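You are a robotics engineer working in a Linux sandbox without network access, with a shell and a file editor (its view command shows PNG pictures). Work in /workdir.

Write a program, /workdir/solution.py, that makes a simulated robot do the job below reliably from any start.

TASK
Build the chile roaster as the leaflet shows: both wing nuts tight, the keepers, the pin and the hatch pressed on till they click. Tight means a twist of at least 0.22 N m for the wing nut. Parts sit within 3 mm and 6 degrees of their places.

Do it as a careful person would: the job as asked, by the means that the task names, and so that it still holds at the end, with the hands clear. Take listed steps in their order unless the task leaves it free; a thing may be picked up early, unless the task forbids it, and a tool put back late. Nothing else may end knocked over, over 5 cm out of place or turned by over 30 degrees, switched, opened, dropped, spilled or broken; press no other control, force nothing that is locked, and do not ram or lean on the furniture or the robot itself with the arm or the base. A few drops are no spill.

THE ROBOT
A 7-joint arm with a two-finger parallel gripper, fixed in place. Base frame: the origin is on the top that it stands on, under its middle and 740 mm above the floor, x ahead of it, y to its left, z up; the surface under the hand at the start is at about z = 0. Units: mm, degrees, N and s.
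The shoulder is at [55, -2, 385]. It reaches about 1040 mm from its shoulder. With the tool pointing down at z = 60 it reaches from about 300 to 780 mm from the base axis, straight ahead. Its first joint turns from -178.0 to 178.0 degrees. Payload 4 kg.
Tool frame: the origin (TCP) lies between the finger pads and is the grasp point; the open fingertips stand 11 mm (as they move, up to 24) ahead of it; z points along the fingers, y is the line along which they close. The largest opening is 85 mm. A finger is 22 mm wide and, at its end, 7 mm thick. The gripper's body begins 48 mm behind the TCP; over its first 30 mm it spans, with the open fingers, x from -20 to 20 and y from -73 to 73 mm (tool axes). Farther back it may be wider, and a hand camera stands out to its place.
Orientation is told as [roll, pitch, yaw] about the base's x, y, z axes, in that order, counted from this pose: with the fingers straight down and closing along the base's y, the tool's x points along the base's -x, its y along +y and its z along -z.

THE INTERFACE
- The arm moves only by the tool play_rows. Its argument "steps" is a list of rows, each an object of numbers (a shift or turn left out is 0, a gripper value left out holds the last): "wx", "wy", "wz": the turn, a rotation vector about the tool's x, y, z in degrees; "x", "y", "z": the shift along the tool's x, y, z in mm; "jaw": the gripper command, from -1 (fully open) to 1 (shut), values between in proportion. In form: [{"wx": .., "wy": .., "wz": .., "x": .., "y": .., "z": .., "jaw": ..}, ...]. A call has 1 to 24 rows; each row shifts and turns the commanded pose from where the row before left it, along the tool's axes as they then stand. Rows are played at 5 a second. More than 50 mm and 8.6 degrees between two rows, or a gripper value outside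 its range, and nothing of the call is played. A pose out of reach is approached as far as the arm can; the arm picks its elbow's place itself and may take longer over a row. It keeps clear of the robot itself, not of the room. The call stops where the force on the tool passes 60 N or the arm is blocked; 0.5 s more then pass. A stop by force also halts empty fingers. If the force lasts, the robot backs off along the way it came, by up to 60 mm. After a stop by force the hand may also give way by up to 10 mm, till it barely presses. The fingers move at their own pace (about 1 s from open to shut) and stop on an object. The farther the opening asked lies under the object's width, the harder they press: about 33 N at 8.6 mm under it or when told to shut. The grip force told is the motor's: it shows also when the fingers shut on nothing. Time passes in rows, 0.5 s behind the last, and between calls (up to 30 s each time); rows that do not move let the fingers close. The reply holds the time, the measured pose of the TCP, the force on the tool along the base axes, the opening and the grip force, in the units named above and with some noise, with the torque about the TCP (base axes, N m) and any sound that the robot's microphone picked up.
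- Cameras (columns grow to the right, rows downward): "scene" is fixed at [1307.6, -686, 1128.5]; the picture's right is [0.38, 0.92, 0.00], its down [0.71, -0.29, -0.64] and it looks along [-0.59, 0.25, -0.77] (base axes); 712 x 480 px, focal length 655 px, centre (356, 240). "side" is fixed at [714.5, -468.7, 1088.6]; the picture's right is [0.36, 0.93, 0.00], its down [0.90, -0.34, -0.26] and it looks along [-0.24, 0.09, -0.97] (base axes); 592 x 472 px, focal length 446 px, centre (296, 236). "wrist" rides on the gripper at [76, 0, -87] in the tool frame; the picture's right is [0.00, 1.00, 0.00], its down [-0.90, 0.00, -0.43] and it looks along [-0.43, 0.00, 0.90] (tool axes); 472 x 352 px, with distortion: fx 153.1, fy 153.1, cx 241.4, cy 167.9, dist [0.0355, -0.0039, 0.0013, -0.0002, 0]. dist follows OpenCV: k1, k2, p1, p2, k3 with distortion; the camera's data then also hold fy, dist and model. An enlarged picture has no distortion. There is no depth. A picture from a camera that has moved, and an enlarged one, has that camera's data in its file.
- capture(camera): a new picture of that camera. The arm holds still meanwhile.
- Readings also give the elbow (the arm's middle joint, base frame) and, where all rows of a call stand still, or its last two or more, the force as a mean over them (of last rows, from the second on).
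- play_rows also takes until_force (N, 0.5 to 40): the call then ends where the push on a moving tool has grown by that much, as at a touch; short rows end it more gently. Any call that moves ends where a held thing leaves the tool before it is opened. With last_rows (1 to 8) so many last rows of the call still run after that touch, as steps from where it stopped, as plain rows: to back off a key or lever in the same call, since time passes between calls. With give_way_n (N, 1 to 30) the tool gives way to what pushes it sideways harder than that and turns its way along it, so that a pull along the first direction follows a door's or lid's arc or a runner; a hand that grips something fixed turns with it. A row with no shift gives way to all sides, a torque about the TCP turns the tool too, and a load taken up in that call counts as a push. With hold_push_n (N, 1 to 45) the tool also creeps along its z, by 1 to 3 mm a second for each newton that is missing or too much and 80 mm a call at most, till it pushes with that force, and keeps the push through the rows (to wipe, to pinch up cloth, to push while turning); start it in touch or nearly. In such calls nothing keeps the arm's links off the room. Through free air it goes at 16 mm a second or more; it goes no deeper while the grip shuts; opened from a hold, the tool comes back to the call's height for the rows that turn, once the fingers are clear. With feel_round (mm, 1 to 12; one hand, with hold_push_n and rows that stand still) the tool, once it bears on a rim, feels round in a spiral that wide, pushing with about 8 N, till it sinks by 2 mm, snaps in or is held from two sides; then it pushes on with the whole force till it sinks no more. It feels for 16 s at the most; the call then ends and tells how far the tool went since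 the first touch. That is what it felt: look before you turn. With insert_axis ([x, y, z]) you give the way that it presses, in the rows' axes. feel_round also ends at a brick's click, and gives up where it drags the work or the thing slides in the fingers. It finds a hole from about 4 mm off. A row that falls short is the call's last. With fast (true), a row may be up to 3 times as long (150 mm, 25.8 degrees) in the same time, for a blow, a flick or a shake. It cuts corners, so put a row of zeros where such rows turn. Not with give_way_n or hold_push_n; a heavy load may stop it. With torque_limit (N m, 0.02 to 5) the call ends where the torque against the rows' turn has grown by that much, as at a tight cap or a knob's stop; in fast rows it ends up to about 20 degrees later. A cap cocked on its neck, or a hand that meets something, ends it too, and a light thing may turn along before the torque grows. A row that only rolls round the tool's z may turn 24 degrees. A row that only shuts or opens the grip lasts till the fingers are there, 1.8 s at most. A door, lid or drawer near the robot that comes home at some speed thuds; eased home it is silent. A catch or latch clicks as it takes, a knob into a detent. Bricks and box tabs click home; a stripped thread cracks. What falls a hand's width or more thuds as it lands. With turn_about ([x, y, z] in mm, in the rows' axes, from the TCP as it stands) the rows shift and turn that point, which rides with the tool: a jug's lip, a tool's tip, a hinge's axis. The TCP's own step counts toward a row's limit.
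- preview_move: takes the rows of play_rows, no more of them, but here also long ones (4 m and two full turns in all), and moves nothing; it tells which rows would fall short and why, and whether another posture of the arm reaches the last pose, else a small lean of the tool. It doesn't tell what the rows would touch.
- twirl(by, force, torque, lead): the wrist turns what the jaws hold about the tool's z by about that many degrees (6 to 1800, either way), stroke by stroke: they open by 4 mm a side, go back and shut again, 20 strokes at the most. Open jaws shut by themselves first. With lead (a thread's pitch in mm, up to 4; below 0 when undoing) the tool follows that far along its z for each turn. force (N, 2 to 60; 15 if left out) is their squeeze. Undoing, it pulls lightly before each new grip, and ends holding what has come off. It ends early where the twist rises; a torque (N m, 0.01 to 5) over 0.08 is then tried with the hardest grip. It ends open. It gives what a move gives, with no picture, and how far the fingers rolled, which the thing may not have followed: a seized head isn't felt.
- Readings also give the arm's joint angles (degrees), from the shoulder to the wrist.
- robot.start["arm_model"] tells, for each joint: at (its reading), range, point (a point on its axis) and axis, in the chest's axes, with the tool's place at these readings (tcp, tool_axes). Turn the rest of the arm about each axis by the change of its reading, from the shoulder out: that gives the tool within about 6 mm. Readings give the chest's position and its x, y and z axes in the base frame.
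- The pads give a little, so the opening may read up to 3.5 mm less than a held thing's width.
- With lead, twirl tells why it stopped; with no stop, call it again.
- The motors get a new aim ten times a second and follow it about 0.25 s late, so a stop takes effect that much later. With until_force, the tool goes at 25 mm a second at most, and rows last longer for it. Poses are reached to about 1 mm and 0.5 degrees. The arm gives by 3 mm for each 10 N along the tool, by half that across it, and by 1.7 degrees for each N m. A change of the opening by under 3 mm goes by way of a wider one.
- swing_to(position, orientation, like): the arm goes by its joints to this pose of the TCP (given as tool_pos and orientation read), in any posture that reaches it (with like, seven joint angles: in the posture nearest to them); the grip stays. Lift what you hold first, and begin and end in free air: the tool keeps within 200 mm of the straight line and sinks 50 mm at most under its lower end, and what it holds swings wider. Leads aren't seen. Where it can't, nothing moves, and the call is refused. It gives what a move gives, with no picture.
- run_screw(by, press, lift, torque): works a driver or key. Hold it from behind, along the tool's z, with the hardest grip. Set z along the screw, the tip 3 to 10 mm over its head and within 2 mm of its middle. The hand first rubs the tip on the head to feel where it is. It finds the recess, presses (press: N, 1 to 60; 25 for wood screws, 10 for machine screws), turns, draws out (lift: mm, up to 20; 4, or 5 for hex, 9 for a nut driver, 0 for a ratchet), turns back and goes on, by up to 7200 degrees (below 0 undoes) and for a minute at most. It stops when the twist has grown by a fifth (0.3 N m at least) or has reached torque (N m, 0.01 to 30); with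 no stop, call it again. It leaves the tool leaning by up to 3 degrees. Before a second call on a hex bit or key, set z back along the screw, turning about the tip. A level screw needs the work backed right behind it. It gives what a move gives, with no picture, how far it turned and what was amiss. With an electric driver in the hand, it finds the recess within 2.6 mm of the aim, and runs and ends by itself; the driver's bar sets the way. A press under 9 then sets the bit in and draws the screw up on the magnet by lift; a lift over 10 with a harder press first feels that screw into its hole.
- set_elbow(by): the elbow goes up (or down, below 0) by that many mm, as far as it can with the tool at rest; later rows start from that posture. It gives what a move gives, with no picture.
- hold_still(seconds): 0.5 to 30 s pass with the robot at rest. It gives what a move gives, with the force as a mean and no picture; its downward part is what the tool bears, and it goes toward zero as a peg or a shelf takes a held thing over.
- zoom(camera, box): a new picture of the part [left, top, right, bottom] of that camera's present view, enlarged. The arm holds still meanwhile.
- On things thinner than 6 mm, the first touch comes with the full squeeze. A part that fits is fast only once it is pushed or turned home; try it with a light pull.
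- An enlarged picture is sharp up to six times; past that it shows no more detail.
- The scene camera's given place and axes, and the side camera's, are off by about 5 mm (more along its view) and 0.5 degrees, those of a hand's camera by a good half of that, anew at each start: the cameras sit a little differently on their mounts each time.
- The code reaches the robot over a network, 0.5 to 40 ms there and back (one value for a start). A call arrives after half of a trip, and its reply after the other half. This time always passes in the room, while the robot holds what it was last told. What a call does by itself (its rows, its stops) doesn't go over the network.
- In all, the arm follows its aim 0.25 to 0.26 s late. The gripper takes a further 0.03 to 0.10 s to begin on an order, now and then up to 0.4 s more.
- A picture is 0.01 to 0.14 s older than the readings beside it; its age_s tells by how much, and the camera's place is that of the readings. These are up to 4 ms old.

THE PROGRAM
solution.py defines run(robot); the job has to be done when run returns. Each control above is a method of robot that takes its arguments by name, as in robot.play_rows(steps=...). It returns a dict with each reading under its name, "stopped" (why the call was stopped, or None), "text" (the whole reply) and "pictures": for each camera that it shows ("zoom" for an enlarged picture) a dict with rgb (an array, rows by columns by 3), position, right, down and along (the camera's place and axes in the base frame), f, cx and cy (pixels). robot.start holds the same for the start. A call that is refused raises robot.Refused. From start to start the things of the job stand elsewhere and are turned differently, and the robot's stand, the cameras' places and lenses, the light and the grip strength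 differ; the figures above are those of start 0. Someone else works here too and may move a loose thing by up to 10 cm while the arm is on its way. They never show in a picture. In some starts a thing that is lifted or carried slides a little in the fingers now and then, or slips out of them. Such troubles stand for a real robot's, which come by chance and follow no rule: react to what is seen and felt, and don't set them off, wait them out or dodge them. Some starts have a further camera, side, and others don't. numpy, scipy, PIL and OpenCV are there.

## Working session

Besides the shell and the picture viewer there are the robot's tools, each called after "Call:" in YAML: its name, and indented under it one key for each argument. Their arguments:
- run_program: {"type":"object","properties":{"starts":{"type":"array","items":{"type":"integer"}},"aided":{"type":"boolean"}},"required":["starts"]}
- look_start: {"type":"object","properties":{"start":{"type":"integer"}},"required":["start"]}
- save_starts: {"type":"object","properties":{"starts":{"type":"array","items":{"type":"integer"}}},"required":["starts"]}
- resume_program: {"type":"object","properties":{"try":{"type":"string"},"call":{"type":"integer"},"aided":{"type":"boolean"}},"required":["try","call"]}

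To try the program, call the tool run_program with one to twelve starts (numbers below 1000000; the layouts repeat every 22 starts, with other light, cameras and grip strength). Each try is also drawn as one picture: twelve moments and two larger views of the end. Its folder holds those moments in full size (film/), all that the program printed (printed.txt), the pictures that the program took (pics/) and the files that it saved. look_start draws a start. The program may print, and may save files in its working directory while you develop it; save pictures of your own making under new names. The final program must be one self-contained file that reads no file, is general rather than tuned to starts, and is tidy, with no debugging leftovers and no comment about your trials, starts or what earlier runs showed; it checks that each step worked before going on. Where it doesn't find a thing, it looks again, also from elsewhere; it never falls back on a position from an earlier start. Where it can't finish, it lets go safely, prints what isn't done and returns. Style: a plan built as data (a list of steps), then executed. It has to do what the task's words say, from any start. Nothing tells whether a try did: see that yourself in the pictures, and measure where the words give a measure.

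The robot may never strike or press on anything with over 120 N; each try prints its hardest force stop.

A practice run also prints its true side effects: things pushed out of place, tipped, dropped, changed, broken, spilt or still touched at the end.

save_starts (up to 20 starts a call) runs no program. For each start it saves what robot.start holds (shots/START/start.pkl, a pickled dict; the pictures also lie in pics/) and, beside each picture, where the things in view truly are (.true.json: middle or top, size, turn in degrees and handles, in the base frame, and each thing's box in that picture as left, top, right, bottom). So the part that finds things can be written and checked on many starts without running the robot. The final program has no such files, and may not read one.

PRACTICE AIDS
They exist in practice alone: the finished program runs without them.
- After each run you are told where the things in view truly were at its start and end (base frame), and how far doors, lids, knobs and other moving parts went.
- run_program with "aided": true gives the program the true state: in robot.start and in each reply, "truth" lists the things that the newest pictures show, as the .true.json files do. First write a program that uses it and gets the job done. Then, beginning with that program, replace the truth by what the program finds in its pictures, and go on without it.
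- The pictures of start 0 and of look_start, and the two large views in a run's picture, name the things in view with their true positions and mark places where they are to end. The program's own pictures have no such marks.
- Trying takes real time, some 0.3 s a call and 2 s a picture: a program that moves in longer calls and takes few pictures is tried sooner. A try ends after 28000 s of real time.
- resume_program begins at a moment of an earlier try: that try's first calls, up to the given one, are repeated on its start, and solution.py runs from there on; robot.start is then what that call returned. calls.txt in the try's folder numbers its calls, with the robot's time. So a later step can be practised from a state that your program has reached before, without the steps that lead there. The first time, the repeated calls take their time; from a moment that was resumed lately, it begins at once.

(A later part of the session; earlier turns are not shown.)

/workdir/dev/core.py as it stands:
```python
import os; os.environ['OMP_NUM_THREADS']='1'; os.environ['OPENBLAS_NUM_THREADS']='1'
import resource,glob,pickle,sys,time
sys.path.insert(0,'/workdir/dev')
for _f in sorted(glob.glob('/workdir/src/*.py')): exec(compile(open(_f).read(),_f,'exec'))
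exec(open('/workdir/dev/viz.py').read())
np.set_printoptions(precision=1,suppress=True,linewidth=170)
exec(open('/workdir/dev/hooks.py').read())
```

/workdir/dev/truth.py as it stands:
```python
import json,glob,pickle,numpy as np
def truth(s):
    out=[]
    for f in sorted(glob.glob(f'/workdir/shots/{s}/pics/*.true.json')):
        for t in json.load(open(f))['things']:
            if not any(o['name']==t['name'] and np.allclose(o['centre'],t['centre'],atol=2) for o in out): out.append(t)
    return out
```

Call:
run_program:
  starts: [132,133,146,134,147,149,136,142]

```text
start 132: the program ran to its end; ended at 1774 s after 1081 calls; force stops 0; side effects: none; picture: runs/043_start132/film.png
truly, at the start (base frame, mm): roaster base middle [460.0, -285.0, 19.0], turned 0.0 degrees; roaster upright middle [697.0, -395.0, 56.0], turned 167.0 degrees; roaster upright middle [304.0, -410.0, 56.0], turned 93.0 degrees; flame spreader middle [198.0, -271.0, 8.0], turned 1.0 degrees; mesh drum middle [770.0, -159.0, 46.0], turned 13.0 degrees; crank middle [593.0, -447.0, 35.0], turned -37.0 degrees; wing nut middle [445.0, -89.0, 11.0], turned 143.0 degrees; axle keeper middle [897.0, -348.0, 9.0], turned -70.0 degrees; wing nut middle [219.0, -348.0, 11.0], turned -169.0 degrees; axle keeper middle [120.0, -374.0, 9.0], turned -82.0 degrees; drum hatch middle [284.0, -131.0, 15.0], turned -4.0 degrees; linch pin middle [721.0, -237.0, 19.0], turned -150.0 degrees
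truly, at the end (base frame, mm): roaster base middle [449.0, -286.0, 19.0], turned 8.0 degrees; roaster upright middle [566.0, -269.0, 70.0], turned 8.0 degrees; roaster upright middle [333.0, -303.0, 70.0], turned -172.0 degrees; flame spreader middle [450.0, -286.0, 22.0], turned -172.0 degrees; mesh drum middle [467.0, -283.0, 110.0], turned 8.0 degrees; crank middle [585.0, -266.0, 84.0], turned 9.0 degrees; wing nut middle [574.0, -268.0, 30.0], turned 158.0 degrees; axle keeper middle [541.0, -273.0, 129.0], turned -172.0 degrees; wing nut middle [324.0, -303.0, 30.0], turned -26.0 degrees; axle keeper middle [358.0, -299.0, 129.0], turned 8.0 degrees; drum hatch middle [449.0, -283.0, 166.0], turned -172.0 degrees; linch pin middle [577.0, -267.0, 119.0], turned 6.0 degrees; crank holder middle [804.0, -340.0, 46.0], turned 0.0 degrees
right keeper: no grip leads the keeper to its place
The roaster is built.

start 133: the program ran to its end; ended at 1686 s after 1043 calls; force stops 0; side effects: none; picture: runs/043_start133/film.png
truly, at the start (base frame, mm): roaster base middle [484.0, 278.0, 19.0], turned 10.0 degrees; roaster upright middle [-22.0, 427.0, 56.0], turned -172.0 degrees; roaster upright middle [452.0, 464.0, 56.0], turned -27.0 degrees; flame spreader middle [771.0, 443.0, 8.0], turned 147.0 degrees; mesh drum middle [145.0, 292.0, 46.0], turned -178.0 degrees; crank middle [293.0, 458.0, 35.0], turned -115.0 degrees; wing nut middle [402.0, 558.0, 11.0], turned 78.0 degrees; axle keeper middle [363.0, 493.0, 9.0], turned 133.0 degrees; wing nut middle [174.0, 416.0, 11.0], turned -49.0 degrees; axle keeper middle [571.0, 449.0, 9.0], turned -44.0 degrees; drum hatch middle [725.0, 265.0, 15.0], turned 115.0 degrees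; linch pin middle [335.0, 517.0, 19.0], turned 116.0 degrees; crank holder middle [95.0, 440.0, 46.0], turned 180.0 degrees
truly, at the end (base frame, mm): roaster base middle [473.0, 290.0, 19.0], turned 12.0 degrees; roaster upright middle [358.0, 264.0, 70.0], turned -168.0 degrees; roaster upright middle [588.0, 315.0, 70.0], turned 12.0 degrees; flame spreader middle [474.0, 289.0, 22.0], turned -168.0 degrees; mesh drum middle [457.0, 285.0, 110.0], turned -167.0 degrees; crank middle [343.0, 259.0, 84.0], turned -168.0 degrees; wing nut middle [596.0, 317.0, 30.0], turned -26.0 degrees; axle keeper middle [383.0, 269.0, 129.0], turned 12.0 degrees; wing nut middle [350.0, 263.0, 30.0], turned 164.0 degrees; axle keeper middle [563.0, 310.0, 129.0], turned 13.0 degrees; drum hatch middle [474.0, 290.0, 166.0], turned 13.0 degrees; linch pin middle [348.0, 261.0, 119.0], turned 22.0 degrees; chile roaster leaflet middle [453.0, 34.0, 133.0], turned 176.0 degrees; crank holder middle [95.0, 440.0, 46.0], turned 180.0 degrees
left wing nut: the fingers missed the nut
flame spreader: the fingers missed the spreader
The roaster is built.

start 146: the program ran to its end; ended at 1108 s after 702 calls; force stops 0; side effects: none; picture: runs/043_start146/film.png
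truly, at the start (base frame, mm): roaster base middle [440.0, 385.0, 19.0], turned 180.0 degrees; roaster upright middle [175.0, 494.0, 56.0], turned 145.0 degrees; roaster upright middle [701.0, 397.0, 56.0], turned -54.0 degrees; flame spreader middle [826.0, 362.0, 8.0], turned 110.0 degrees; mesh drum middle [153.0, 267.0, 46.0], turned 178.0 degrees; crank middle [10.0, 373.0, 35.0], turned -27.0 degrees; wing nut middle [348.0, 515.0, 11.0], turned 92.0 degrees; axle keeper middle [295.0, 512.0, 9.0], turned -51.0 degrees; wing nut middle [407.0, 508.0, 11.0], turned -162.0 degrees; axle keeper middle [452.0, 249.0, 9.0], turned -82.0 degrees; drum hatch middle [600.0, 230.0, 15.0], turned -158.0 degrees; linch pin middle [79.0, 504.0, 19.0], turned -177.0 degrees; chile roaster leaflet middle [364.0, 67.0, 133.0], turned -179.0 degrees
truly, at the end (base frame, mm): roaster base middle [427.0, 383.0, 19.0], turned -176.0 degrees; roaster upright middle [544.0, 392.0, 70.0], turned 4.0 degrees; roaster upright middle [310.0, 374.0, 70.0], turned -175.0 degrees; flame spreader middle [826.0, 362.0, 8.0], turned 110.0 degrees; mesh drum middle [153.0, 267.0, 46.0], turned 178.0 degrees; crank middle [10.0, 373.0, 35.0], turned -27.0 degrees; wing nut middle [302.0, 373.0, 30.0], turned 157.0 degrees; axle keeper middle [295.0, 512.0, 9.0], turned -51.0 degrees; wing nut middle [553.0, 392.0, 30.0], turned 149.0 degrees; axle keeper middle [452.0, 249.0, 9.0], turned -82.0 degrees; drum hatch middle [600.0, 230.0, 15.0], turned -158.0 degrees; linch pin middle [79.0, 504.0, 19.0], turned -177.0 degrees
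left wing nut: the fingers missed the nut
tightening the left wing nut: there is no free way for the arm
flame spreader: there is no free way for the arm
flame spreader: there is no free way for the arm
flame spreader: there is no free way for the arm
flame spreader: there is no free way for the arm
flame spreader: there is no free way for the arm
flame spreader: there is no free way for the arm
flame spreader: there is no free way for the arm
flame spreader: there is no free way for the arm
Not done: flame spreader, drum, left keeper, right keeper, crank, setting the crank true, linch pin, hatch, making sure of the clicks, turning the hatch uppermost, making sure of the clicks once more, leaving the holder where it stood

start 134: the program ran to its end; ended at 1671 s after 1022 calls; force stops 0; side effects: none; picture: runs/043_start134/film.png
truly, at the start (base frame, mm): roaster base middle [393.0, 393.0, 19.0], turned -179.0 degrees; roaster upright middle [161.0, 454.0, 56.0], turned -46.0 degrees; roaster upright middle [658.0, 414.0, 56.0], turned 90.0 degrees; flame spreader middle [697.0, 323.0, 8.0], turned -167.0 degrees; mesh drum middle [81.0, 272.0, 46.0], turned 176.0 degrees; crank middle [-30.0, 518.0, 35.0], turned -61.0 degrees; wing nut middle [503.0, 289.0, 11.0], turned -13.0 degrees; axle keeper middle [296.0, 270.0, 9.0], turned -177.0 degrees; wing nut middle [332.0, 251.0, 11.0], turned 91.0 degrees; axle keeper middle [356.0, 522.0, 9.0], turned -145.0 degrees; drum hatch middle [713.0, 173.0, 15.0], turned 22.0 degrees; linch pin middle [261.0, 473.0, 19.0], turned 37.0 degrees; chile roaster leaflet middle [402.0, 25.0, 133.0], turned 174.0 degrees
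truly, at the end (base frame, mm): roaster base middle [386.0, 417.0, 19.0], turned -180.0 degrees; roaster upright middle [504.0, 417.0, 70.0], turned 0.0 degrees; roaster upright middle [268.0, 416.0, 70.0], turned -180.0 degrees; flame spreader middle [385.0, 417.0, 22.0], turned 0.0 degrees; mesh drum middle [369.0, 416.0, 110.0], turned -180.0 degrees; crank middle [252.0, 415.0, 84.0], turned -180.0 degrees; wing nut middle [512.0, 417.0, 30.0], turned -35.0 degrees; axle keeper middle [479.0, 417.0, 129.0], turned 180.0 degrees; wing nut middle [260.0, 416.0, 30.0], turned -23.0 degrees; axle keeper middle [293.0, 416.0, 129.0], turned 1.0 degrees; drum hatch middle [386.0, 418.0, 166.0], turned -179.0 degrees; linch pin middle [257.0, 416.0, 119.0], turned -65.0 degrees; crank holder middle [45.0, 440.0, 46.0], turned 180.0 degrees; chile roaster leaflet middle [402.0, 25.0, 133.0], turned 174.0 degrees
linch pin: the pin isn't where it was
The roaster is built.

start 147: the program ran to its end; ended at 1588 s after 996 calls; force stops 0; side effects: none; picture: runs/043_start147/film.png
truly, at the start (base frame, mm): roaster base middle [557.0, 180.0, 19.0], turned -177.0 degrees; roaster upright middle [506.0, 353.0, 56.0], turned 123.0 degrees; roaster upright middle [808.0, 392.0, 56.0], turned -56.0 degrees; flame spreader middle [638.0, 374.0, 8.0], turned 84.0 degrees; mesh drum middle [233.0, 173.0, 46.0], turned 174.0 degrees; crank middle [98.0, 442.0, 35.0], turned 104.0 degrees; wing nut middle [276.0, 291.0, 11.0], turned 22.0 degrees; axle keeper middle [342.0, 334.0, 9.0], turned -3.0 degrees; wing nut middle [422.0, 442.0, 11.0], turned -17.0 degrees; axle keeper middle [411.0, 382.0, 9.0], turned 14.0 degrees; drum hatch middle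 [830.0, 76.0, 15.0], turned -170.0 degrees; linch pin middle [78.0, 309.0, 7.0], turned 10.0 degrees; crank holder middle [145.0, 340.0, 46.0], turned 180.0 degrees
truly, at the end (base frame, mm): roaster base middle [550.0, 202.0, 19.0], turned -175.0 degrees; roaster upright middle [667.0, 212.0, 70.0], turned 5.0 degrees; roaster upright middle [433.0, 192.0, 70.0], turned -175.0 degrees; flame spreader middle [550.0, 202.0, 22.0], turned 5.0 degrees; mesh drum middle [533.0, 201.0, 110.0], turned -175.0 degrees; crank middle [416.0, 191.0, 84.0], turned -177.0 degrees; wing nut middle [676.0, 213.0, 30.0], turned -26.0 degrees; axle keeper middle [458.0, 194.0, 129.0], turned -175.0 degrees; wing nut middle [424.0, 192.0, 30.0], turned 155.0 degrees; axle keeper middle [643.0, 210.0, 129.0], turned 5.0 degrees; drum hatch middle [551.0, 204.0, 166.0], turned -175.0 degrees; linch pin middle [422.0, 192.0, 119.0], turned -179.0 degrees; chile roaster leaflet middle [469.0, -54.0, 133.0], turned -171.0 degrees; crank holder middle [145.0, 340.0, 46.0], turned 180.0 degrees
The roaster is built.

start 149: the program ran to its end; ended at 1686 s after 990 calls; force stops 0; side effects: none; picture: runs/043_start149/film.png
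truly, at the start (base frame, mm): roaster base middle [499.0, 314.0, 19.0], turned -179.0 degrees; roaster upright middle [306.0, 503.0, 56.0], turned -83.0 degrees; roaster upright middle [579.0, 466.0, 56.0], turned 10.0 degrees; flame spreader middle [807.0, 430.0, 8.0], turned 38.0 degrees; mesh drum middle [123.0, 267.0, 46.0], turned 176.0 degrees; crank middle [-4.0, 458.0, 10.0], turned -111.0 degrees; wing nut middle [195.0, 570.0, 11.0], turned -6.0 degrees; axle keeper middle [98.0, 555.0, 9.0], turned 154.0 degrees; wing nut middle [501.0, 547.0, 11.0], turned -71.0 degrees; axle keeper middle [454.0, 524.0, 9.0], turned 157.0 degrees; drum hatch middle [764.0, 236.0, 15.0], turned -92.0 degrees; linch pin middle [124.0, 359.0, 19.0], turned -139.0 degrees; crank holder middle [104.0, 470.0, 46.0], turned -179.0 degrees
truly, at the end (base frame, mm): roaster base middle [493.0, 329.0, 19.0], turned -179.0 degrees; roaster upright middle [375.0, 327.0, 70.0], turned -179.0 degrees; roaster upright middle [611.0, 332.0, 70.0], turned 1.0 degrees; flame spreader middle [494.0, 329.0, 22.0], turned 1.0 degrees; mesh drum middle [476.0, 329.0, 110.0], turned -179.0 degrees; crank middle [358.0, 327.0, 84.0], turned -178.0 degrees; wing nut middle [619.0, 332.0, 30.0], turned 153.0 degrees; axle keeper middle [400.0, 327.0, 129.0], turned -179.0 degrees; wing nut middle [367.0, 326.0, 30.0], turned -29.0 degrees; axle keeper middle [586.0, 331.0, 129.0], turned 1.0 degrees; drum hatch middle [493.0, 328.0, 166.0], turned -179.0 degrees; linch pin middle [364.0, 327.0, 120.0], turned -75.0 degrees; chile roaster leaflet middle [391.0, 43.0, 133.0], turned 172.0 degrees
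The roaster is built.

start 136: the program ran to its end; ended at 1897 s after 1161 calls; force stops 0; side effects: none; picture: runs/043_start136/film.png
truly, at the start (base frame, mm): roaster base middle [494.0, 308.0, 19.0], turned -178.0 degrees; roaster upright middle [232.0, 431.0, 56.0], turned -90.0 degrees; roaster upright middle [635.0, 147.0, 56.0], turned -146.0 degrees; flame spreader middle [880.0, 211.0, 8.0], turned -166.0 degrees; mesh drum middle [298.0, 148.0, 46.0], turned 175.0 degrees; crank middle [165.0, 373.0, 16.0], turned -8.0 degrees; wing nut middle [354.0, 440.0, 11.0], turned 70.0 degrees; axle keeper middle [91.0, 323.0, 9.0], turned -156.0 degrees; wing nut middle [546.0, 109.0, 11.0], turned -152.0 degrees; axle keeper middle [760.0, 220.0, 9.0], turned 37.0 degrees; drum hatch middle [777.0, 359.0, 15.0], turned 57.0 degrees; linch pin middle [109.0, 438.0, 19.0], turned -7.0 degrees; chile roaster leaflet middle [399.0, -51.0, 133.0], turned 178.0 degrees
truly, at the end (base frame, mm): roaster base middle [483.0, 319.0, 19.0], turned -172.0 degrees; roaster upright middle [600.0, 337.0, 70.0], turned 9.0 degrees; roaster upright middle [367.0, 302.0, 70.0], turned -172.0 degrees; flame spreader middle [484.0, 319.0, 22.0], turned 9.0 degrees; mesh drum middle [467.0, 317.0, 110.0], turned -171.0 degrees; crank middle [351.0, 300.0, 84.0], turned -171.0 degrees; wing nut middle [359.0, 301.0, 30.0], turned -19.0 degrees; axle keeper middle [575.0, 333.0, 129.0], turned 9.0 degrees; wing nut middle [608.0, 337.0, 30.0], turned 163.0 degrees; axle keeper middle [392.0, 305.0, 129.0], turned 8.0 degrees; drum hatch middle [484.0, 320.0, 166.0], turned 9.0 degrees; linch pin middle [357.0, 300.0, 119.0], turned -41.0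 degrees; crank holder middle [186.0, 331.0, 46.0], turned 155.0 degrees; chile roaster leaflet middle [399.0, -51.0, 133.0], turned 178.0 degrees
drum: a move was stopped (stopped in row 5: the held thing left the tool; the commanded pose is now the measured one)
drum: the fingers missed the drum
crank: the crank has slid too far in the fingers
The roaster is built.

start 142: the program ran to its end; ended at 1369 s after 826 calls; force stops 0; side effects: none; picture: runs/043_start142/film.png
truly, at the start (base frame, mm): roaster base middle [405.0, 349.0, 19.0], turned -177.0 degrees; roaster upright middle [157.0, 501.0, 56.0], turned -57.0 degrees; roaster upright middle [706.0, 450.0, 56.0], turned 114.0 degrees; flame spreader middle [703.0, 336.0, 8.0], turned -171.0 degrees; mesh drum middle [67.0, 279.0, 46.0], turned 176.0 degrees; crank middle [-72.0, 394.0, 35.0], turned -110.0 degrees; wing nut middle [193.0, 420.0, 11.0], turned -160.0 degrees; axle keeper middle [293.0, 470.0, 9.0], turned -66.0 degrees; wing nut middle [384.0, 235.0, 11.0], turned -140.0 degrees; axle keeper middle [436.0, 187.0, 9.0], turned 73.0 degrees; drum hatch middle [718.0, 214.0, 15.0], turned 146.0 degrees; linch pin middle [101.0, 417.0, 19.0], turned 175.0 degrees; chile roaster leaflet middle [361.0, 53.0, 133.0], turned 179.0 degrees
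truly, at the end (base frame, mm): roaster base middle [405.0, 361.0, 19.0], turned -171.0 degrees; roaster upright middle [521.0, 380.0, 70.0], turned 9.0 degrees; roaster upright middle [288.0, 342.0, 70.0], turned -171.0 degrees; flame spreader middle [703.0, 336.0, 8.0], turned -171.0 degrees; mesh drum middle [67.0, 279.0, 46.0], turned 176.0 degrees; crank middle [-72.0, 394.0, 35.0], turned -110.0 degrees; wing nut middle [529.0, 381.0, 30.0], turned -23.0 degrees; axle keeper middle [293.0, 470.0, 9.0], turned -66.0 degrees; wing nut middle [280.0, 341.0, 30.0], turned 160.0 degrees; axle keeper middle [436.0, 187.0, 9.0], turned 73.0 degrees; drum hatch middle [718.0, 214.0, 15.0], turned 146.0 degrees; linch pin middle [101.0, 417.0, 19.0], turned 175.0 degrees
tightening the left wing nut: there is no free way for the arm
right wing nut: the fingers missed the nut
flame spreader: there is no free way for the arm
flame spreader: there is no free way for the arm
flame spreader: there is no free way for the arm
flame spreader: there is no free way for the arm
flame spreader: there is no free way for the arm
flame spreader: there is no free way for the arm
flame spreader: there is no free way for the arm
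flame spreader: there is no free way for the arm
Not done: flame spreader, drum, left keeper, right keeper, crank, setting the crank true, linch pin, hatch, making sure of the clicks, turning the hatch uppermost, making sure of the clicks once more, leaving the holder where it stood
```

```bash
cd /workdir; cat src/d_arm.py src/e_cell.py; grep -n "SETBACK\|CHECKPOINT" runs/043_start142/log.txt runs/043_start146/log.txt
```

```text
# ----------------------------------------------------------------------------
# The arm: its postures, and the robot's controls told in poses.
# ----------------------------------------------------------------------------

SHOULDER = np.array([60.0, 0.0, 385.0])
UPPER_ARM, FOREARM, WRIST = 420.8, 314.4, 309.5
DOWN = np.diag([-1.0, 1.0, -1.0, 1.0])
LINKS = [Shape([("steel", lathe([(start, 52), (length + 40, 52)], 2, n=8))], step=20)
         for start, length in ((0, UPPER_ARM), (-40, FOREARM))]
MAST_AZIMUTH = 84    # the upper arm keeps to this side of the mast on the stand


class Setback(Exception):
    """Something didn't go as planned; the step may be tried again."""


def link_poses(q):
    """The poses of the upper arm, the forearm and the tool at these joint angles."""
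    upper = shift(SHOULDER) @ turn(Z, q[0]) @ turn(Y, q[1])
    fore = upper @ shift(0, 0, UPPER_ARM) @ turn(Z, -q[2]) @ turn(Y, q[3])
    wrist = fore @ shift(0, 0, FOREARM) @ turn(Z, -q[4]) @ turn(Y, q[5])
    return upper, fore, wrist @ turn(Z, 180 - q[6]) @ shift(0, 0, WRIST)


def flipped(q):
    """The other posture of the wrist that gives the same pose."""
    return np.r_[q[:4], wrap(q[4] + 180), -q[5], wrap(q[6] + 180)]


def akin(q, like):
    """Of the two postures of the wrist, the one nearer to this."""
    return q if like is None else min(q, flipped(q), key=lambda option: norm(option - like))


def posture(tool):
    """Joint angles that reach this pose with the elbow as high as the mast allows, or None."""
    reach = apply(tool, (0, 0, -WRIST)) - SHOULDER
    span, line = norm(reach), unit(reach)
    if not 255 < span < 724 or norm(reach[:2]) < 200:
        return None
    along = (UPPER_ARM ** 2 - FOREARM ** 2 + span ** 2) / (2 * span)
    up = np.sqrt(UPPER_ARM ** 2 - along ** 2) * unit(Z - line * line[2])
    for swivel in range(0, 61, 6):
        elbow = along * line + apply(turn(line, swivel), up)
        q1, q2 = np.degrees(np.arctan2(elbow[1], elbow[0])), angle_between(elbow, Z)
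        if q1 < MAST_AZIMUTH:
            break
    else:
        return None
    upper = turn(Z, q1) @ turn(Y, q2)
    fore = (reach - elbow) @ upper[:3, :3]
    q3, q4 = np.degrees(np.arctan2(-fore[1], fore[0])), angle_between(fore, Z)
    M = inverse(upper @ turn(Z, -q3) @ turn(Y, q4)) @ tool
    q5, q6 = -np.degrees(np.arctan2(M[1, 2], M[0, 2])), angle_between(M[:3, 2], Z)
    q7 = -np.degrees(np.arctan2(-M[2, 1], M[2, 0]))
    q = np.array([q1, q2, q3, q4, q5, q6, q7])
    q = flipped(q) if abs(q5) > 110 else q
    return q if abs(q[2]) < 90 and abs(q[5]) < 112 and abs(q[6]) < 166 else None


def roll(q):
    """How far the hand is rolled from the forearm."""
    return q[6] + q[4] * np.cos(np.radians(q[5]))


def jaw_for(width):
    return float(np.clip(1 - width / 42.5, -1, 1))


class Arm:
    """pose is the measured pose of the tool and aim the commanded one; sounds lists the catches heard to take or give."""

    def __init__(self, robot):
        self.robot, self.sounds = robot, []
        self.take(robot.start)

    @property
    def is_empty(self):
        """Whether the fingers have shut on nothing."""
        return self.width < 1.5

    def take(self, reply, aim=None):
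        self.reply, self.stopped = reply, reply["stopped"]
        self.pose = shift(reply["tool_pos"])
        self.pose[:3, :3] = Rotation.from_euler("xyz", reply["orientation"], degrees=True).as_matrix() @ DOWN[:3, :3]
        self.aim = self.pose if aim is None or self.stopped else aim
        self.joints, self.width = np.array(reply["joint angles"]), reply["width"]
        self.force = np.array(reply.get("mean force", reply["ft_force"]), float)
        self.torque = np.array(reply["wrist_torque"])
        self.sounds += re.findall("snap|click|pop", " ".join(re.findall("(?m)^heard:.*", reply["text"])))
        for line in re.findall("(?m)^heard:.*", reply["text"]): note("HEARD", line)

    def follow(self, poses, rest=0, widths=(), **options):
        """Plays one row to each pose, the first ones with these openings; returns whether none was stopped."""
        poses, rows = [self.aim, *poses] + [poses[-1]] * rest, []
        for before, after in zip(poses, poses[1:]):
            step = inverse(before) @ after
            rows.append(dict(zip(("x", "y", "z", "wx", "wy", "wz"), np.r_[step[:3, 3], rotvec(step)].round(4).tolist())))
        for row, width in zip(rows, widths):
            row["jaw"] = jaw_for(width)
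        for first in range(0, len(rows), 24):
            self.take(self.robot.play_rows(steps=rows[first:first + 24], **options), poses[:first + 25][-1])
            if self.stopped:
                return False
        return True

    def line(self, goal, stride=35.0, rest=0, **options):
        distance, angle = apart(self.aim, goal)
        count = int(max(distance / stride, angle / 8.2)) + 1
        return self.follow([blend(self.aim, goal, (i + 1) / count) for i in range(count)], rest, **options)

    def move(self, goal, stride=35.0, rest=0, **options):
        """A straight move that is expected to meet nothing."""
        if not self.line(goal, stride, rest, **options):
            raise Setback(f"a move was stopped ({self.stopped})")

    def swing(self, goal, like):
        orientation = Rotation.from_matrix((goal @ DOWN)[:3, :3]).as_euler("xyz", degrees=True)
        try:
            self.take(self.robot.swing_to(position=goal[:3, 3].tolist(), orientation=orientation.tolist(),
                                          like=like.tolist()), goal)
        except self.robot.Refused:
            return False
        if self.stopped:
            raise Setback(f"a swing was stopped ({self.stopped})")
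        return True

    def open(self, width):
        self.take(self.robot.play_rows(steps=[{"jaw": jaw_for(width)}]), self.aim)

    def shut(self):
        self.open(0)

    def press(self, way, force, rows=5, **options):
        """Pushes along way with this force."""
        axis = (way @ self.aim[:3, :3]).tolist()
        self.take(self.robot.play_rows(steps=[{"z": 0}] * rows, hold_push_n=force, insert_axis=axis, **options))

    def links(self):
        return list(zip(LINKS, link_poses(self.joints)))


# ----------------------------------------------------------------------------
# The work cell: where things are, what is free, and how the hand gets about.
# ----------------------------------------------------------------------------

ALL_CLEAR = 135      # nothing of the kit stands this high on the table
OPEN = 32            # the hand swings only when it is this far from everything
LATTICE = 20.0       # the step of the search for a way out of a tight place


@dataclass(eq=False)
class Thing:
    """host is what it is fitted to, if anything."""
    kind: str
    pose: np.ndarray
    host: object = None

    @property
    def shape(self):
        return SHAPES[self.kind]

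    @property
    def middle(self):
        return apply(self.pose, self.shape.middle)

    @property
    def corners(self):
        return apply(self.pose, self.shape.corners)

    @property
    def lean(self):
        """How far it is rolled about its x axis."""
        return np.degrees(np.arcsin(self.pose[2, 1]))

    @property
    def lies_flat(self):
        """Whether it is in one of its usual rests on the table."""
        rests = FIRM_RESTS[self.kind] + OTHER_RESTS[self.kind]
        return any(norm(rest[2, :3] - self.pose[2, :3]) < 0.03 and abs(rest[2, 3] - self.pose[2, 3]) < 1.5 for rest in rests)


def lowest(shapes):
    return min(apply(pose, shape.corners)[:, 2].min() for shape, pose in shapes)


def hand_at(width, whole=True):
    return make_hand(int(np.clip(round(width), 0, 85)), whole)


class Cell:
    """held is the thing in the fingers and in_hand its pose in the tool frame."""

    def __init__(self, robot):
        self.robot, self.arm = robot, Arm(robot)
        self.things = [Thing("stand", np.eye(4))]
        self.held, self.in_hand, self.table = None, None, None

    def every(self, kind):
        return [thing for thing in self.things if thing.kind == kind]

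    def one(self, kind):
        return self.every(kind)[0]

    def scenery(self, *but):
        return [(thing.shape, thing.pose) for thing in self.things if thing not in but]

    def move(self, thing, pose):
        """Notes a new pose of a thing, and so of all that is fitted to it."""
        for other in self.things:
            if other.host is thing:
                self.move(other, pose @ inverse(thing.pose) @ other.pose)
        thing.pose = pose

    def moving(self, tool):
        """The shapes that go along with the tool."""
        shapes = [(hand_at(self.arm.width), tool)]
        return shapes + [(self.held.shape, tool @ self.in_hand)] if self.held else shapes

    def room(self, shapes, within, skip=()):
        """How near these shapes come to anything on the table, if nearer than within."""
        things = [thing for thing in self.things if thing is not self.held and thing not in skip]
        middles, radii = np.array([thing.middle for thing in things]), [thing.shape.radius for thing in things]
        for shape, pose in shapes:
            for i in np.flatnonzero(shape.distance(apply(inverse(pose), middles)) - radii < within):
                within = gap(shape, pose, things[i].shape, things[i].pose, within)
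                if within <= 0:
                    return within
        return within

    def note_table(self):
        """Notes what is known to be table top: all between the things that stand on it."""
        points = [thing.middle for thing in self.things]
        points += [corner for kind in ("base", "leaflet") for corner in self.one(kind).corners if corner[2] < 15]
        self.table = ConvexHull(np.array(points)[:, :2]).equations

    def inside(self, points):
        """How far within the known table top these points are."""
        return -(points[:, :2] @ self.table[:, :2].T + self.table[:, 2]).max(1)

    def spot_costs(self, thing, spots, margin=12):
        """How cramped, how near the table's edge and how hard to reach each of these places is for the thing."""
        inside, points = self.inside(spots), np.c_[spots, np.full(len(spots), 12)]
        room = np.min([other.shape.distance(apply(inverse(other.pose), points)) for other in self.things if other is not thing], 0)
        cost = np.maximum(0, 70 + thing.shape.radius - room) / 25 + np.maximum(0, 60 - inside) / 25
        cost += ((norm(spots - SHOULDER[:2]) - 500) / 170) ** 2
        return np.where((inside > margin) & (room > (thing.shape.high - thing.shape.low).min() / 2 + 10), cost, np.inf)

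    def free_spots(self, thing, count=4):
        """The best places to put the thing down, well apart, each with its cost."""
        grid = np.mgrid[-200:800:20, -700:700:20].reshape(2, -1).T
        cost, spots = self.spot_costs(thing, grid), []
        while len(spots) < count and cost.min() < np.inf:
            spots.append((cost.min(), grid[cost.argmin()]))
            cost[norm(grid - spots[-1][1]) < 100] = np.inf
        return spots

    def behind(self, q):
        """How far the elbow, the wrist or the tool reach into the unseen room behind the leaflet."""
        _, fore, tool = link_poses(q)
        depths = apply(inverse(self.one("leaflet").pose), [SHOULDER, fore[:3, 3], *apply(tool, [(0, 0, 0), (0, 0, -WRIST)])])[:, 1]
        return depths[1:].max() - max(depths[0] + 60, 110)

    def arm_is_free(self, q, allowance=0.0):
        forearm = [(LINKS[1], link_poses(q)[1])]
        return self.behind(q) < allowance and lowest(forearm) > 20 and self.room(forearm, 12) >= 12

    def can_reach(self, tool):
        q = posture(tool)
        return q is not None and self.arm_is_free(q)

    def line_is_free(self, start, goal):
        """Whether a straight move keeps clear; at its ends it may be as near to things as they are."""
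        distance, angle = apart(start, goal)
        ends = [self.room(self.moving(end), 12) for end in (start, goal)]
        near = np.array([2, 4, 6.5]) / max(distance, 14)
        for t in [*near[:3 * (ends[0] < 12)], *np.linspace(0, 1, int(distance / 9 + angle / 8) + 3)[1:-1]]:
            margin = min(12, ends[0] + 0.05 * t * distance, ends[1] + 0.05 * (1 - t) * distance) - 1
            margin = max(margin, 0.1) if min(ends) > 0.1 else margin
            shapes = self.moving(blend(start, goal, t))
            if self.room(shapes, 12) < margin or lowest(shapes) < -1:
                return False
        return True

    def way_out(self, tool, level):
        """Poses that lead in straight moves from this one into the open, with all over this level; None if there are none."""
        floor, start = lowest(self.moving(tool)), self.room(self.moving(tool), OPEN)
        least, order, seen = min(2.5, max(start - 0.5, min(start, 0.1))), itertools.count(), set()
        queue = [(0, 0, 0, (0, 0, 0), [], False)]
        while queue and len(seen) < 250:
            *_, cost, node, path, in_reach = heapq.heappop(queue)
            pose = shift(LATTICE * np.array(node)) @ tool
            if node in seen or in_reach and not self.can_reach(pose):
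                continue
            room = self.room(self.moving(pose), OPEN)
            if path and (room < least or not self.line_is_free(path[-1], pose)):
                continue
            seen.add(node)
            path, in_reach = [*path, pose], self.can_reach(pose)
            if room >= OPEN and floor + LATTICE * node[2] >= level and (in_reach or not any(node)):
                return self.straightened(path)
            for step in itertools.product((-1, 0, 1), (-1, 0, 1), (0, 1)):
                after, spent = tuple(np.add(node, step)), cost + norm(np.array(step, float)) * (1 + max(0, 10 - room) / 5)
                rest = max(0, (level - floor) / LATTICE - after[2]) + (OPEN - room) / LATTICE
                heapq.heappush(queue, (spent + 2 * rest, next(order), spent, after, path, in_reach))
        return None

    def straightened(self, path):
        """The path without the corners that can be cut."""
        for i in range(len(path) - 1, 1, -1):
            if self.line_is_free(path[0], path[i]) and all(self.can_reach(blend(path[0], path[i], t)) for t in (0.3, 0.6)):
                return [path[0], *self.straightened(path[i:])]
        return [path[0], *self.straightened(path[1:])] if len(path) > 2 else path

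    def swing_is_free(self, first, last):
        allowance = max(0.0, self.behind(first)) + 20
        for q in np.linspace(first, last, int(np.abs(last - first).max() / 3) + 2):
            shapes = self.moving(link_poses(q)[2])
            if lowest(shapes) < 30 or self.room(shapes, OPEN) < OPEN - 8 or not self.arm_is_free(q, allowance):
                return False
        return True

    def wrist_follows(self, goal):
        """Whether a straight move leads smoothly to the goal's own posture."""
        q, path = self.arm.joints, [posture(blend(self.arm.pose, goal, t)) for t in (0.25, 0.5, 0.75, 1)]
        for step in path:
            if step is None or abs(roll(akin(step, q)) - roll(q)) > 75:
                return False
            q = akin(step, q)
        return q is path[-1] and abs(self.arm.joints[2]) < 40

    def travel(self, goal, rest=2):
        """Takes the tool to the goal: straight if that is near and free, else up, across and down."""
        arm = self.arm
        distance, angle = apart(arm.pose, goal)
        if distance < 170 and angle < 125 and self.wrist_follows(goal) and self.line_is_free(arm.pose, goal):
            return arm.move(goal, rest=rest)
        for level in range(ALL_CLEAR if distance > 150 else 55, 440, 40):
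            out, into = self.way_out(arm.pose, level), self.way_out(goal, level)
            if not out or not into or posture(goal) is None:
                break
            for pose in out[1:]:
                arm.move(pose, 30, rest=1)
            last = akin(posture(into[-1]), posture(goal))
            note("  way", level, len(out), len(into), arm.joints.round(), last.round())
            if self.swing_is_free(arm.joints, last):
                self.swing(last)
                for pose in into[-2:0:-1]:
                    arm.move(pose, 20, rest=1)
                return arm.move(goal, rest=rest)
        raise Setback("there is no free way for the arm")

    def swing(self, last):
        """Goes by the joints to this posture, in stages, and by straight moves where the robot won't swing."""
        arm = self.arm
        stages = np.linspace(arm.joints, last, int(abs(last[0] - arm.joints[0]) / 50) + 2)
        for first, q in zip(stages, stages[1:]):
            if not arm.swing(link_poses(q)[2], q):
                for step in np.linspace(first, q, int(np.abs(q - first).max() / 25) + 2)[1:]:
                    arm.move(link_poses(step)[2])
runs/043_start142/log.txt:30:71 CHECKPOINT left upright 71 cpu 62 rss 336
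runs/043_start142/log.txt:44:127 CHECKPOINT right upright 127 cpu 65 rss 336
runs/043_start142/log.txt:58:163 CHECKPOINT left wing nut 163.1 cpu 67 rss 336
runs/043_start142/log.txt:73:204 CHECKPOINT tightening the left wing nut 204.2 cpu 70 rss 336
runs/043_start142/log.txt:107:321 SETBACK tightening the left wing nut there is no free way for the arm
runs/043_start142/log.txt:118:330 CHECKPOINT tightening the left wing nut 329.7 cpu 88 rss 336
runs/043_start142/log.txt:256:757 CHECKPOINT right wing nut 757.2 cpu 113 rss 336
runs/043_start142/log.txt:262:780 SETBACK right wing nut the fingers missed the nut
runs/043_start142/log.txt:275:800 CHECKPOINT right wing nut 800.3 cpu 128 rss 336
runs/043_start142/log.txt:291:834 CHECKPOINT tightening the right wing nut 833.9 cpu 131 rss 336
runs/043_start142/log.txt:476:1356 CHECKPOINT flame spreader 1355.5 cpu 168 rss 336
runs/043_start142/log.txt:486:1369 SETBACK flame spreader there is no free way for the arm
runs/043_start142/log.txt:495:1369 SETBACK flame spreader there is no free way for the arm
runs/043_start142/log.txt:504:1369 SETBACK flame spreader there is no free way for the arm
runs/043_start142/log.txt:513:1369 SETBACK flame spreader there is no free way for the arm
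runs/043_start142/log.txt:522:1369 SETBACK flame spreader there is no free way for the arm
runs/043_start142/log.txt:531:1369 SETBACK flame spreader there is no free way for the arm
runs/043_start142/log.txt:540:1369 SETBACK flame spreader there is no free way for the arm
runs/043_start142/log.txt:549:1369 SETBACK flame spreader there is no free way for the arm
runs/043_start146/log.txt:29:72 CHECKPOINT left upright 71.5 cpu 63 rss 352
runs/043_start146/log.txt:43:107 CHECKPOINT right upright 106.7 cpu 66 rss 352
runs/043_start146/log.txt:58:148 CHECKPOINT left wing nut 147.9 cpu 67 rss 352
runs/043_start146/log.txt:65:168 SETBACK left wing nut the fingers missed the nut
runs/043_start146/log.txt:79:188 CHECKPOINT left wing nut 188.5 cpu 82 rss 352
runs/043_start146/log.txt:95:222 CHECKPOINT tightening the left wing nut 221.5 cpu 85 rss 352
runs/043_start146/log.txt:139:358 SETBACK tightening the left wing nut there is no free way for the arm
runs/043_start146/log.txt:150:365 CHECKPOINT tightening the left wing nut 365.1 cpu 101 rss 352
runs/043_start146/log.txt:242:620 CHECKPOINT right wing nut 620 cpu 119 rss 352
runs/043_start146/log.txt:257:662 CHECKPOINT tightening the right wing nut 662.3 cpu 123 rss 352
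runs/043_start146/log.txt:393:1084 CHECKPOINT flame spreader 1084.1 cpu 151 rss 352
runs/043_start146/log.txt:402:1108 SETBACK flame spreader there is no free way for the arm
runs/043_start146/log.txt:411:1108 SETBACK flame spreader there is no free way for the arm
runs/043_start146/log.txt:420:1108 SETBACK flame spreader there is no free way for the arm
runs/043_start146/log.txt:429:1108 SETBACK flame spreader there is no free way for the arm
runs/043_start146/log.txt:438:1108 SETBACK flame spreader there is no free way for the arm
runs/043_start146/log.txt:447:1108 SETBACK flame spreader there is no free way for the arm
runs/043_start146/log.txt:456:1108 SETBACK flame spreader there is no free way for the arm
runs/043_start146/log.txt:465:1108 SETBACK flame spreader there is no free way for the arm
```

```bash
cd /workdir; sed -n 95,120p runs/043_start142/log.txt | cut -c1-220; echo ...; sed -n 468,500p runs/043_start142/log.txt | cut -c1-220; echo; sed -n 130,142p runs/043_start146/log.txt | cut -c1-220; sed -n 388,405p runs/043_start146/log.txt | cut -c1-220; cat dev/dry.py
```

```text
285 stroke 27 26.86 -92 to -91.89 w 4.1 [-2.2 0.8 -0.8] q3 -30.2 None
290 fit29 build d [0.29 1.89 0] r [0 -0 0.46] sup 0.85 297 
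290 fit30 nut d [-0 0.05 0.22] r [-0 -0 0.74] sup 0.99 156 
290 nut at -91.14 4.96 total 456.77 drag 2.91
300 stroke 53 88.86 -12 to -12.05 w 13.9 [2.6 -1.2 -2.4] q3 -25.7 None
304 fit31 build d [-0.74 1.96 0] r [0 -0 0.54] sup 0.86 260 
304 fit32 nut d [0.04 -0.05 -0.2] r [0.01 0 -6.53] sup 0.98 159 
304 nut at -35.58 4.58 total 574.68 drag 3.25
314 stroke 27 -35.58 -92 to -91.86 w 4.1 [-1.5 -0.2 -1.7] q3 -43.3 None
320 fit33 build d [0.81 0.55 0] r [0 -0 0.74] sup 0.85 327 
320 fit34 nut d [0.07 0.04 -0.22] r [-0 -0 -0.96] sup 0.97 147 
320 nut at -92.82 4.37 total 630.96 drag 2.27
321 SETBACK tightening the left wing nut there is no free way for the arm
330 fit35 build d [0.23 0.9 0] r [0 -0 -0.31] sup 0.91 3495 
330 fit36 spreader d [-0 -0 -0] r [0 -0 0] sup 0.96 970 
330 fit37 hatch d [-0 -0 0] r [-0 0 0] sup 0.97 542 
330 fit38 drum d [0 0 0] r [-0 -0 0] sup 0.9 848 
330 fit39 holder d [0 -0 0] r [-0 0 -0] sup 0.82 853 
330 fit40 crank d [0 -0 0] r [0 -0 0] sup 0.84 343 
330 fit41 keeper d [-0 0 -0] r [-0 -0 -0] sup 0.96 395 
330 fit42 keeper d [-0 0 -0] r [0 -0 0] sup 0.87 294 
330 fit43 pin d [-0 0 0] r [0 0 0] sup 0.9 225 
330 fit44 nut d [-0 0 -0] r [-0 -0 0] sup 0.83 504 
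330 CHECKPOINT tightening the left wing nut 329.7 cpu 88 rss 336
337 fit45 build d [-0.13 -0.8 0] r [0 -0 0.31] sup 0.87 404 
337 fit46 nut d [0.03 -0.02 -0.18] r [-0 -0 0.24] sup 0.97 187 
...
1347    -32.81 0.35 14.2 [-2.64 1.6 -2.17]
1348    -35.81 0.39 14.9 [-1.33 1.28 -0.98]
1351   rest (0.34 0.33 0.35 0.32)
1351 twist 0.36
1356 fit170 build d [0.14 -0.28 -0] r [0 -0 -0.27] sup 0.96 313 
1356 fit171 nut d [-0.03 0.1 0.13] r [0 0 -3.85] sup 0.97 150 
1356 nut at -29.66 0.51 total 2126.2 drag 0.3
1356 tightness 0.36 0.36 9.26
1356 CHECKPOINT flame spreader 1355.5 cpu 168 rss 336
1356 route spreader 1.44 lean 0.03 0.16 53.8 22 True
1360   way 135 2 2 [114 47 50 112 -7 39 -93] [28 72 0 26 -0 81 -19]
1360   way 175 2 2 [114 44 52 112 -5 41 -93] [28 71 0 22 -0 87 -19]
1362   way 215 2 2 [117 40 55 110 -2 47 -93] [29 65 -0 29 -0 87 -20]
1364   way 255 2 2 [124 42 69 107 -10 54 -82] [29 65 0 22 -0 94 -20]
1365   way 295 2 2 [128 43 80 104 -14 61 -74] [30 60 0 25 -0 95 -21]
1367   way 335 2 2 [130 42 86 100 -14 68 -71] [30 56 -0 26 -0 98 -22]
1368   way 375 2 2 [131 42 91 95 -14 74 -67] [31 53 0 25 -0 102 -22]
1369   way 415 2 2 [131 42 96 90 -15 80 -64] [32 51 -0 22 -0 107 -23]
1369 SETBACK flame spreader there is no free way for the arm
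1369   way 135 1 1 [131 42 96 90 -15 80 -64] [59 11 -0 139 -0 10 0]
1369   way 175 1 1 [131 42 96 90 -15 80 -64] [59 11 -0 139 -0 10 0]
1369   way 215 1 1 [131 42 96 90 -15 80 -64] [59 11 -0 139 -0 10 0]
1369   way 255 1 2 [131 42 96 90 -15 80 -64] [59 5 -0 135 -0 20 0]
1369   way 295 1 2 [131 42 96 90 -15 80 -64] [61 2 0 128 2 30 -4]
1369   way 335 1 2 [131 42 96 90 -15 80 -64] [63 0 0 121 2 39 -6]
1369   way 375 1 2 [131 42 96 90 -15 80 -64] [65 0 -0 113 3 47 -8]
1369   way 415 1 2 [131 42 96 90 -15 80 -64] [66 1 -0 104 3 55 -9]
1369 SETBACK flame spreader there is no free way for the arm
1369   way 135 1 1 [131 42 96 90 -15 80 -64] [59 11 -0 139 -0 10 0]
1369   way 175 1 1 [131 42 96 90 -15 80 -64] [59 11 -0 139 -0 10 0]
1369   way 215 1 1 [131 42 96 90 -15 80 -64] [59 11 -0 139 -0 10 0]
1369   way 255 1 2 [131 42 96 90 -15 80 -64] [59 5 -0 135 -0 20 0]
1369   way 295 1 2 [131 42 96 90 -15 80 -64] [61 2 0 128 2 30 -4]

338 stroke 47 87.23 12 to 11.99 w 14.2 [1.9 -2.6 0.2] q3 -14.4 None
341 fit46 build d [-1.06 0.26 0] r [-0 -0 0.05] sup 0.87 227 
341 fit47 nut d [0.04 0.03 -0.09] r [0 0 -6.08] sup 0.98 158 
341 nut at -25.08 3.47 total 732.5 drag 1.12
344   way 55 2 2 [26 79 -27 27 18 89 -36] [35 65 -0 52 -0 64 -60]
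352 stroke 27 -25.08 -92 to -92.45 w 3.9 [1.7 -1.4 0.8] q3 -27.3 None
357 fit48 build d [0.8 0.82 0] r [0 -0 0.19] sup 0.9 315 
357 fit49 nut d [0.13 0.07 -0.18] r [-0 -0 -1.13] sup 1 183 
357 nut at -93.57 3.24 total 799.87 drag 1.48
358 SETBACK tightening the left wing nut there is no free way for the arm
365 fit50 build d [0.51 -0.91 0] r [-0 -0 0.11] sup 0.88 3112 
365 fit51 drum d [-0 -0 0] r [0 -0 0] sup 0.9 891 
365 fit52 spreader d [0 -0 0] r [0 0 -0] sup 0.96 712 
1079 twist 0.34
1084 fit147 build d [0.12 0.95 -0] r [0 -0 -0] sup 0.99 210 
1084 fit148 nut d [0 0.03 -0] r [-0 0 -3.09] sup 0.93 150 
1084 nut at -28.42 0.36 total 2132.77 drag 0.97
1084 tightness 0.34 0.34 116.65
1084 CHECKPOINT flame spreader 1084.1 cpu 151 rss 352
1098   way 135 2 2 [112 42 56 120 -35 26 -32] [24 70 -0 41 -2 29 2]
1100   way 175 2 2 [118 40 64 118 -32 33 -32] [24 68 -0 39 -1 33 2]
1101   way 215 2 2 [123 42 73 116 -37 40 -26] [24 65 0 37 -1 38 2]
1103   way 255 2 2 [127 42 82 114 -36 48 -23] [24 64 0 33 -1 44 2]
1104   way 295 2 2 [131 42 93 108 -35 58 -21] [24 63 0 27 -1 50 2]
1106   way 335 2 2 [133 42 99 104 -34 66 -20] [25 58 -0 30 -0 52 1]
1107   way 375 2 2 [133 42 103 98 -33 72 -19] [25 54 0 32 0 54 -0]
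1108   way 415 2 2 [132 42 107 92 -33 80 -18] [25 56 0 21 0 64 -0]
1108 SETBACK flame spreader there is no free way for the arm
1108   way 135 1 1 [132 42 107 92 -33 80 -18] [62 14 0 135 0 11 -0]
1108   way 175 1 1 [132 42 107 92 -33 80 -18] [62 14 0 135 0 11 -0]
1108   way 215 1 2 [132 42 107 92 -33 80 -18] [62 11 0 133 0 16 -0]
"""dry run: planning only, with a kinematic stand-in for the robot"""
exec(open('/workdir/dev/core.py').read())
from truth import truth
import traceback
class Again(Exception): pass
class Fake:
    class Refused(Exception): pass
    def __init__(s,start): s.start=start; s.t=0
    def reply(s,stopped=None):
        o=Rotation.from_matrix((s.pose@DOWN)[:3,:3]).as_euler('xyz',degrees=True)
        return dict(time=s.t,tool_pos=s.pose[:3,3].tolist(),orientation=o.tolist(),ft_force=[0,0,0],wrist_torque=[0,0,0],width=s.width,stopped=stopped,text='',**{'joint angles':list(s.q)})
    def check(s,what):
        c=s.f.cell; sh=[(hand_at(s.width),s.pose)]
        r=c.room(sh,1,s.skip())
        if c.held and not s.inserting: r=min(r,c.room([(c.held.shape,s.pose@c.in_hand)],1,[t for t in c.things if apart(c.held.pose,s.pose@c.in_hand)[0]<45 and False]) if apart(s.f.source.pose,s.pose@c.in_hand)[0]>s.f.source.stroke+5 else 1)
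        if r<0.3:
            s.warn.add(f'{s.step}:{what}:touch')
            note('TOUCH',what,r,[(t.kind,gap(*sh[0],t.shape,t.pose,3),c.held and gap(c.held.shape,s.pose@c.in_hand,t.shape,t.pose,3)) for t in c.things if t is not c.held and min(gap(*sh[0],t.shape,t.pose,3),gap(c.held.shape,s.pose@c.in_hand,t.shape,t.pose,3) if c.held else 3)<1])
        if not c.arm_is_free(s.q,60): s.warn.add(f'{s.step}:{what}:arm')
    def skip(s): return s.target
    def play_rows(s,steps,**o):
        assert 1<=len(steps)<=24
        for r in steps:
            d=np.array([r.get(k,0) for k in 'xyz']); w=np.array([r.get(k,0) for k in ('wx','wy','wz')]); m=3 if o.get('fast') else 1
            assert norm(d)<=50*m and (norm(w)<=8.6*m or norm(w[:2])<1e-3 and abs(w[2])<=24),(r,o)
            s.pose=s.pose@shift(d)@turn(w); s.t+=max(.2,norm(d)/25 if 'until_force' in o else 0)
            if 'jaw' in r: s.width=max((1-r['jaw'])*42.5,s.stop_at if r['jaw']>0.99 or s.width>=s.stop_at>0 else 0)
            q=posture(s.pose)
            if q is None: s.warn.add(f'{s.step}:unreach'); note('UNREACH',s.q,s.pose[:3,3])
            else:
                if abs(roll(q)-roll(s.q))>100: s.warn.add(f'{s.step}:rolljump'); note('ROLLJUMP',s.q,q)
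                if norm(q-s.q)>100: note('JUMP',s.q,q,sys._getframe(2).f_code.co_name,sys._getframe(3).f_code.co_name)
                s.q=min(q,flipped(q),key=lambda x:norm(x-s.q))
            if norm(d)+norm(w)>0: s.check(sys._getframe(3).f_code.co_name+'/'+sys._getframe(4).f_code.co_name)
        s.t+=.5
        return s.reply()
    def swing_to(s,position,orientation,like):
        s.t+=np.abs(np.array(like)-s.q).max()/25+.5; s.q=np.array(like); s.pose=link_poses(s.q)[2]
        s.pose=placed(ORIGIN,position); s.pose[:3,:3]=Rotation.from_euler('xyz',orientation,degrees=True).as_matrix()@DOWN[:3,:3]
        return s.reply()
def setup(layout,ck=None):
    run=[r for r in sorted(glob.glob('runs/03[5-9]_start*')) if int(r.split('start')[1])%22==layout][0]
    d=pickle.load(open(ck or sorted(glob.glob(run+'/ck_*.pkl'))[0],'rb'))
    r=Fake(d['start']); f=Fitter(r); restore(f,d); f.cell.note_table(); r.f=f; r.pose=d['aim']; r.q=posture(r.pose); r.width=85.; r.stop_at=0; r.warn=set(); r.target=[]; r.inserting=False; r.step=''; r.routes=[]
    f.arm.take(r.reply(),r.pose); _F[0]=f
    e=f.eyes; e.confirm=lambda t:None; e.sight=lambda:None
    e.examine=lambda t:e.come_to_see(t)
    def inspect(t,st): t.pose=st.pose; e.come_to_see(t); r.inserting=False; r.target=[]
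    e.inspect=inspect
    pick=f.pick
    def pick2(t): r.stop_at=f.grip.width; r.target=[t]; r.inserting=False; r.routes.append(f"{angle_between((t.pose@f.grip.pose)[:3,2],-Z):.0f}>{angle_between((f.goal.pose@f.grip.pose)[:3,2],-Z):.0f}"); pick(t)
    f.pick=pick2
    def push(st,force,past,*a,**k):
        r.inserting=True; f.arm.line(shift(st.way*f.offset(st)[0])@f.arm.aim,2.5,until_force=force); f.arm.sounds+=['snap']; return 0
    f.push=push
    shove=f.shove
    def shove2(ts):
        r.stop_at=0; r.target=list(ts); n=len(f.cell.things); s=[(t,next(f.shoves(t),None)) for t in ts]; shove(ts)
        if all(x[1] is None for x in s):
            if ts[0] in f.cell.things: r.routes.append('holder'); raise Again()
            f.cell.things.append(ts[0])
        elif len(f.cell.things)<n:
            t,(tool,mv)=[x for x in s if x[1] is not None][0]; t.pose=shift(mv-7*unit(mv))@t.pose; f.cell.things.append(t); r.routes.append(f'shove{angle_between(tool[:3,2],-Z):.0f}/{angle_between(mv,(SHOULDER-t.middle)*(1,1,0)):.0f}'); raise Again()
    f.shove=shove2
    return r,f
def nutjob(r,f,step,seat):
    nut=f.parts[step.nut]; j=NutJob(f,nut); j.look=lambda:True; n=0; used=collections.Counter(); r.target=[nut]; r.inserting=True
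    stroke=j.stroke
    while j.turned<400 and n<25:
        j.find_nut(); h,a,b=j.best_stroke(False); r.stop_at=3 if h.bears==SNUG else 14; stroke(h,a,b); n+=1
    out=f'{n/j.turned*180:.1f}/half'
    bad=''
    for a in range(-90,90,15):
        nut.pose=j.seat@turn(Z,a)
        try: h,s0,s1=j.best_stroke(True); bad+=('P' if h.press else 'T' if h.bears==TIGHT else 'c' if h.gain>=0 else 'h').swapcase() if s0-s1+min(0,h.gain)<25 else ('P' if h.press else 'T' if h.bears==TIGHT else 'C' if h.gain>=0 else 'H')
        except Setback: bad+='-'
    f.parts[step.name]=nut
    return out+':'+bad.replace('C','C')
if __name__=='__main__':
  LOG[0]=open('/dev/null','w') if '-v' not in sys.argv else sys.stdout
  for L in [int(a) for a in sys.argv[1:] if a.isdigit()]:
    r,f=setup(L); out=[]; t0=time.time(); T=true_things(truth(L))
    err=[(min([norm((o.middle-t.middle)) for o in T if o.kind==t.kind] or [0]),t.kind) for t in f.cell.things if t.kind not in ('stand','leaflet')]
    out.append('err%.1f%s'%max(err))
    for st in PLAN[1:]:
        r.step=st.name.replace(' ','_'); r.routes=[]; t1=time.time()
        try:
            if isinstance(st,Tighten):
                if '-n' in sys.argv: out.append(nutjob(r,f,st,0))
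                else: f.parts[st.name]=f.parts[st.nut]; f.parts[st.nut].pose=f.parts[st.nut].pose@shift(0,0,-6)
            elif isinstance(st,Secure): r.stop_at=0; r.target=[f.parts[n] for n in st.clicked]; [f.press_again(t) for t in r.target]
            elif isinstance(st,Touch):
                t=f.parts[st.part]; r.target=[t]; r.stop_at=f.grip.width; pl=inverse(t.host.pose)@t.pose; t.pose=t.pose@turn(Y,4.5*(t.kind=='crank')); f.steer(t,pl); t.pose=t.host.pose@pl
            elif isinstance(st,TidyUp): st.do(f); out+=r.routes
            elif isinstance(st,Fit):
                for _ in range(7):
                    with contextlib.suppress(Again): st.do(f); break
                else: raise Setback('shoves')
                out.append(st.kind[:3]+':'+','.join(r.routes))
        except Setback as e:
            out.append(f'[{st.name}: {e} {r.routes}]')
            if '-v' in sys.argv: traceback.print_exc()
            if isinstance(st,Fit):
                t=f.cell.held or [t for t in f.cell.every(st.kind) if not t.host][0]; f.cell.held=None
                t.host=f.parts[st.host]; t.pose=t.host.pose@st.place; f.parts[st.name]=t
        if time.time()-t1>8: out[-1]+=f'({time.time()-t1:.0f}s)'
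    print(L,*out,f'sim {r.t:.0f}',*sorted(r.warn),flush=True)
```

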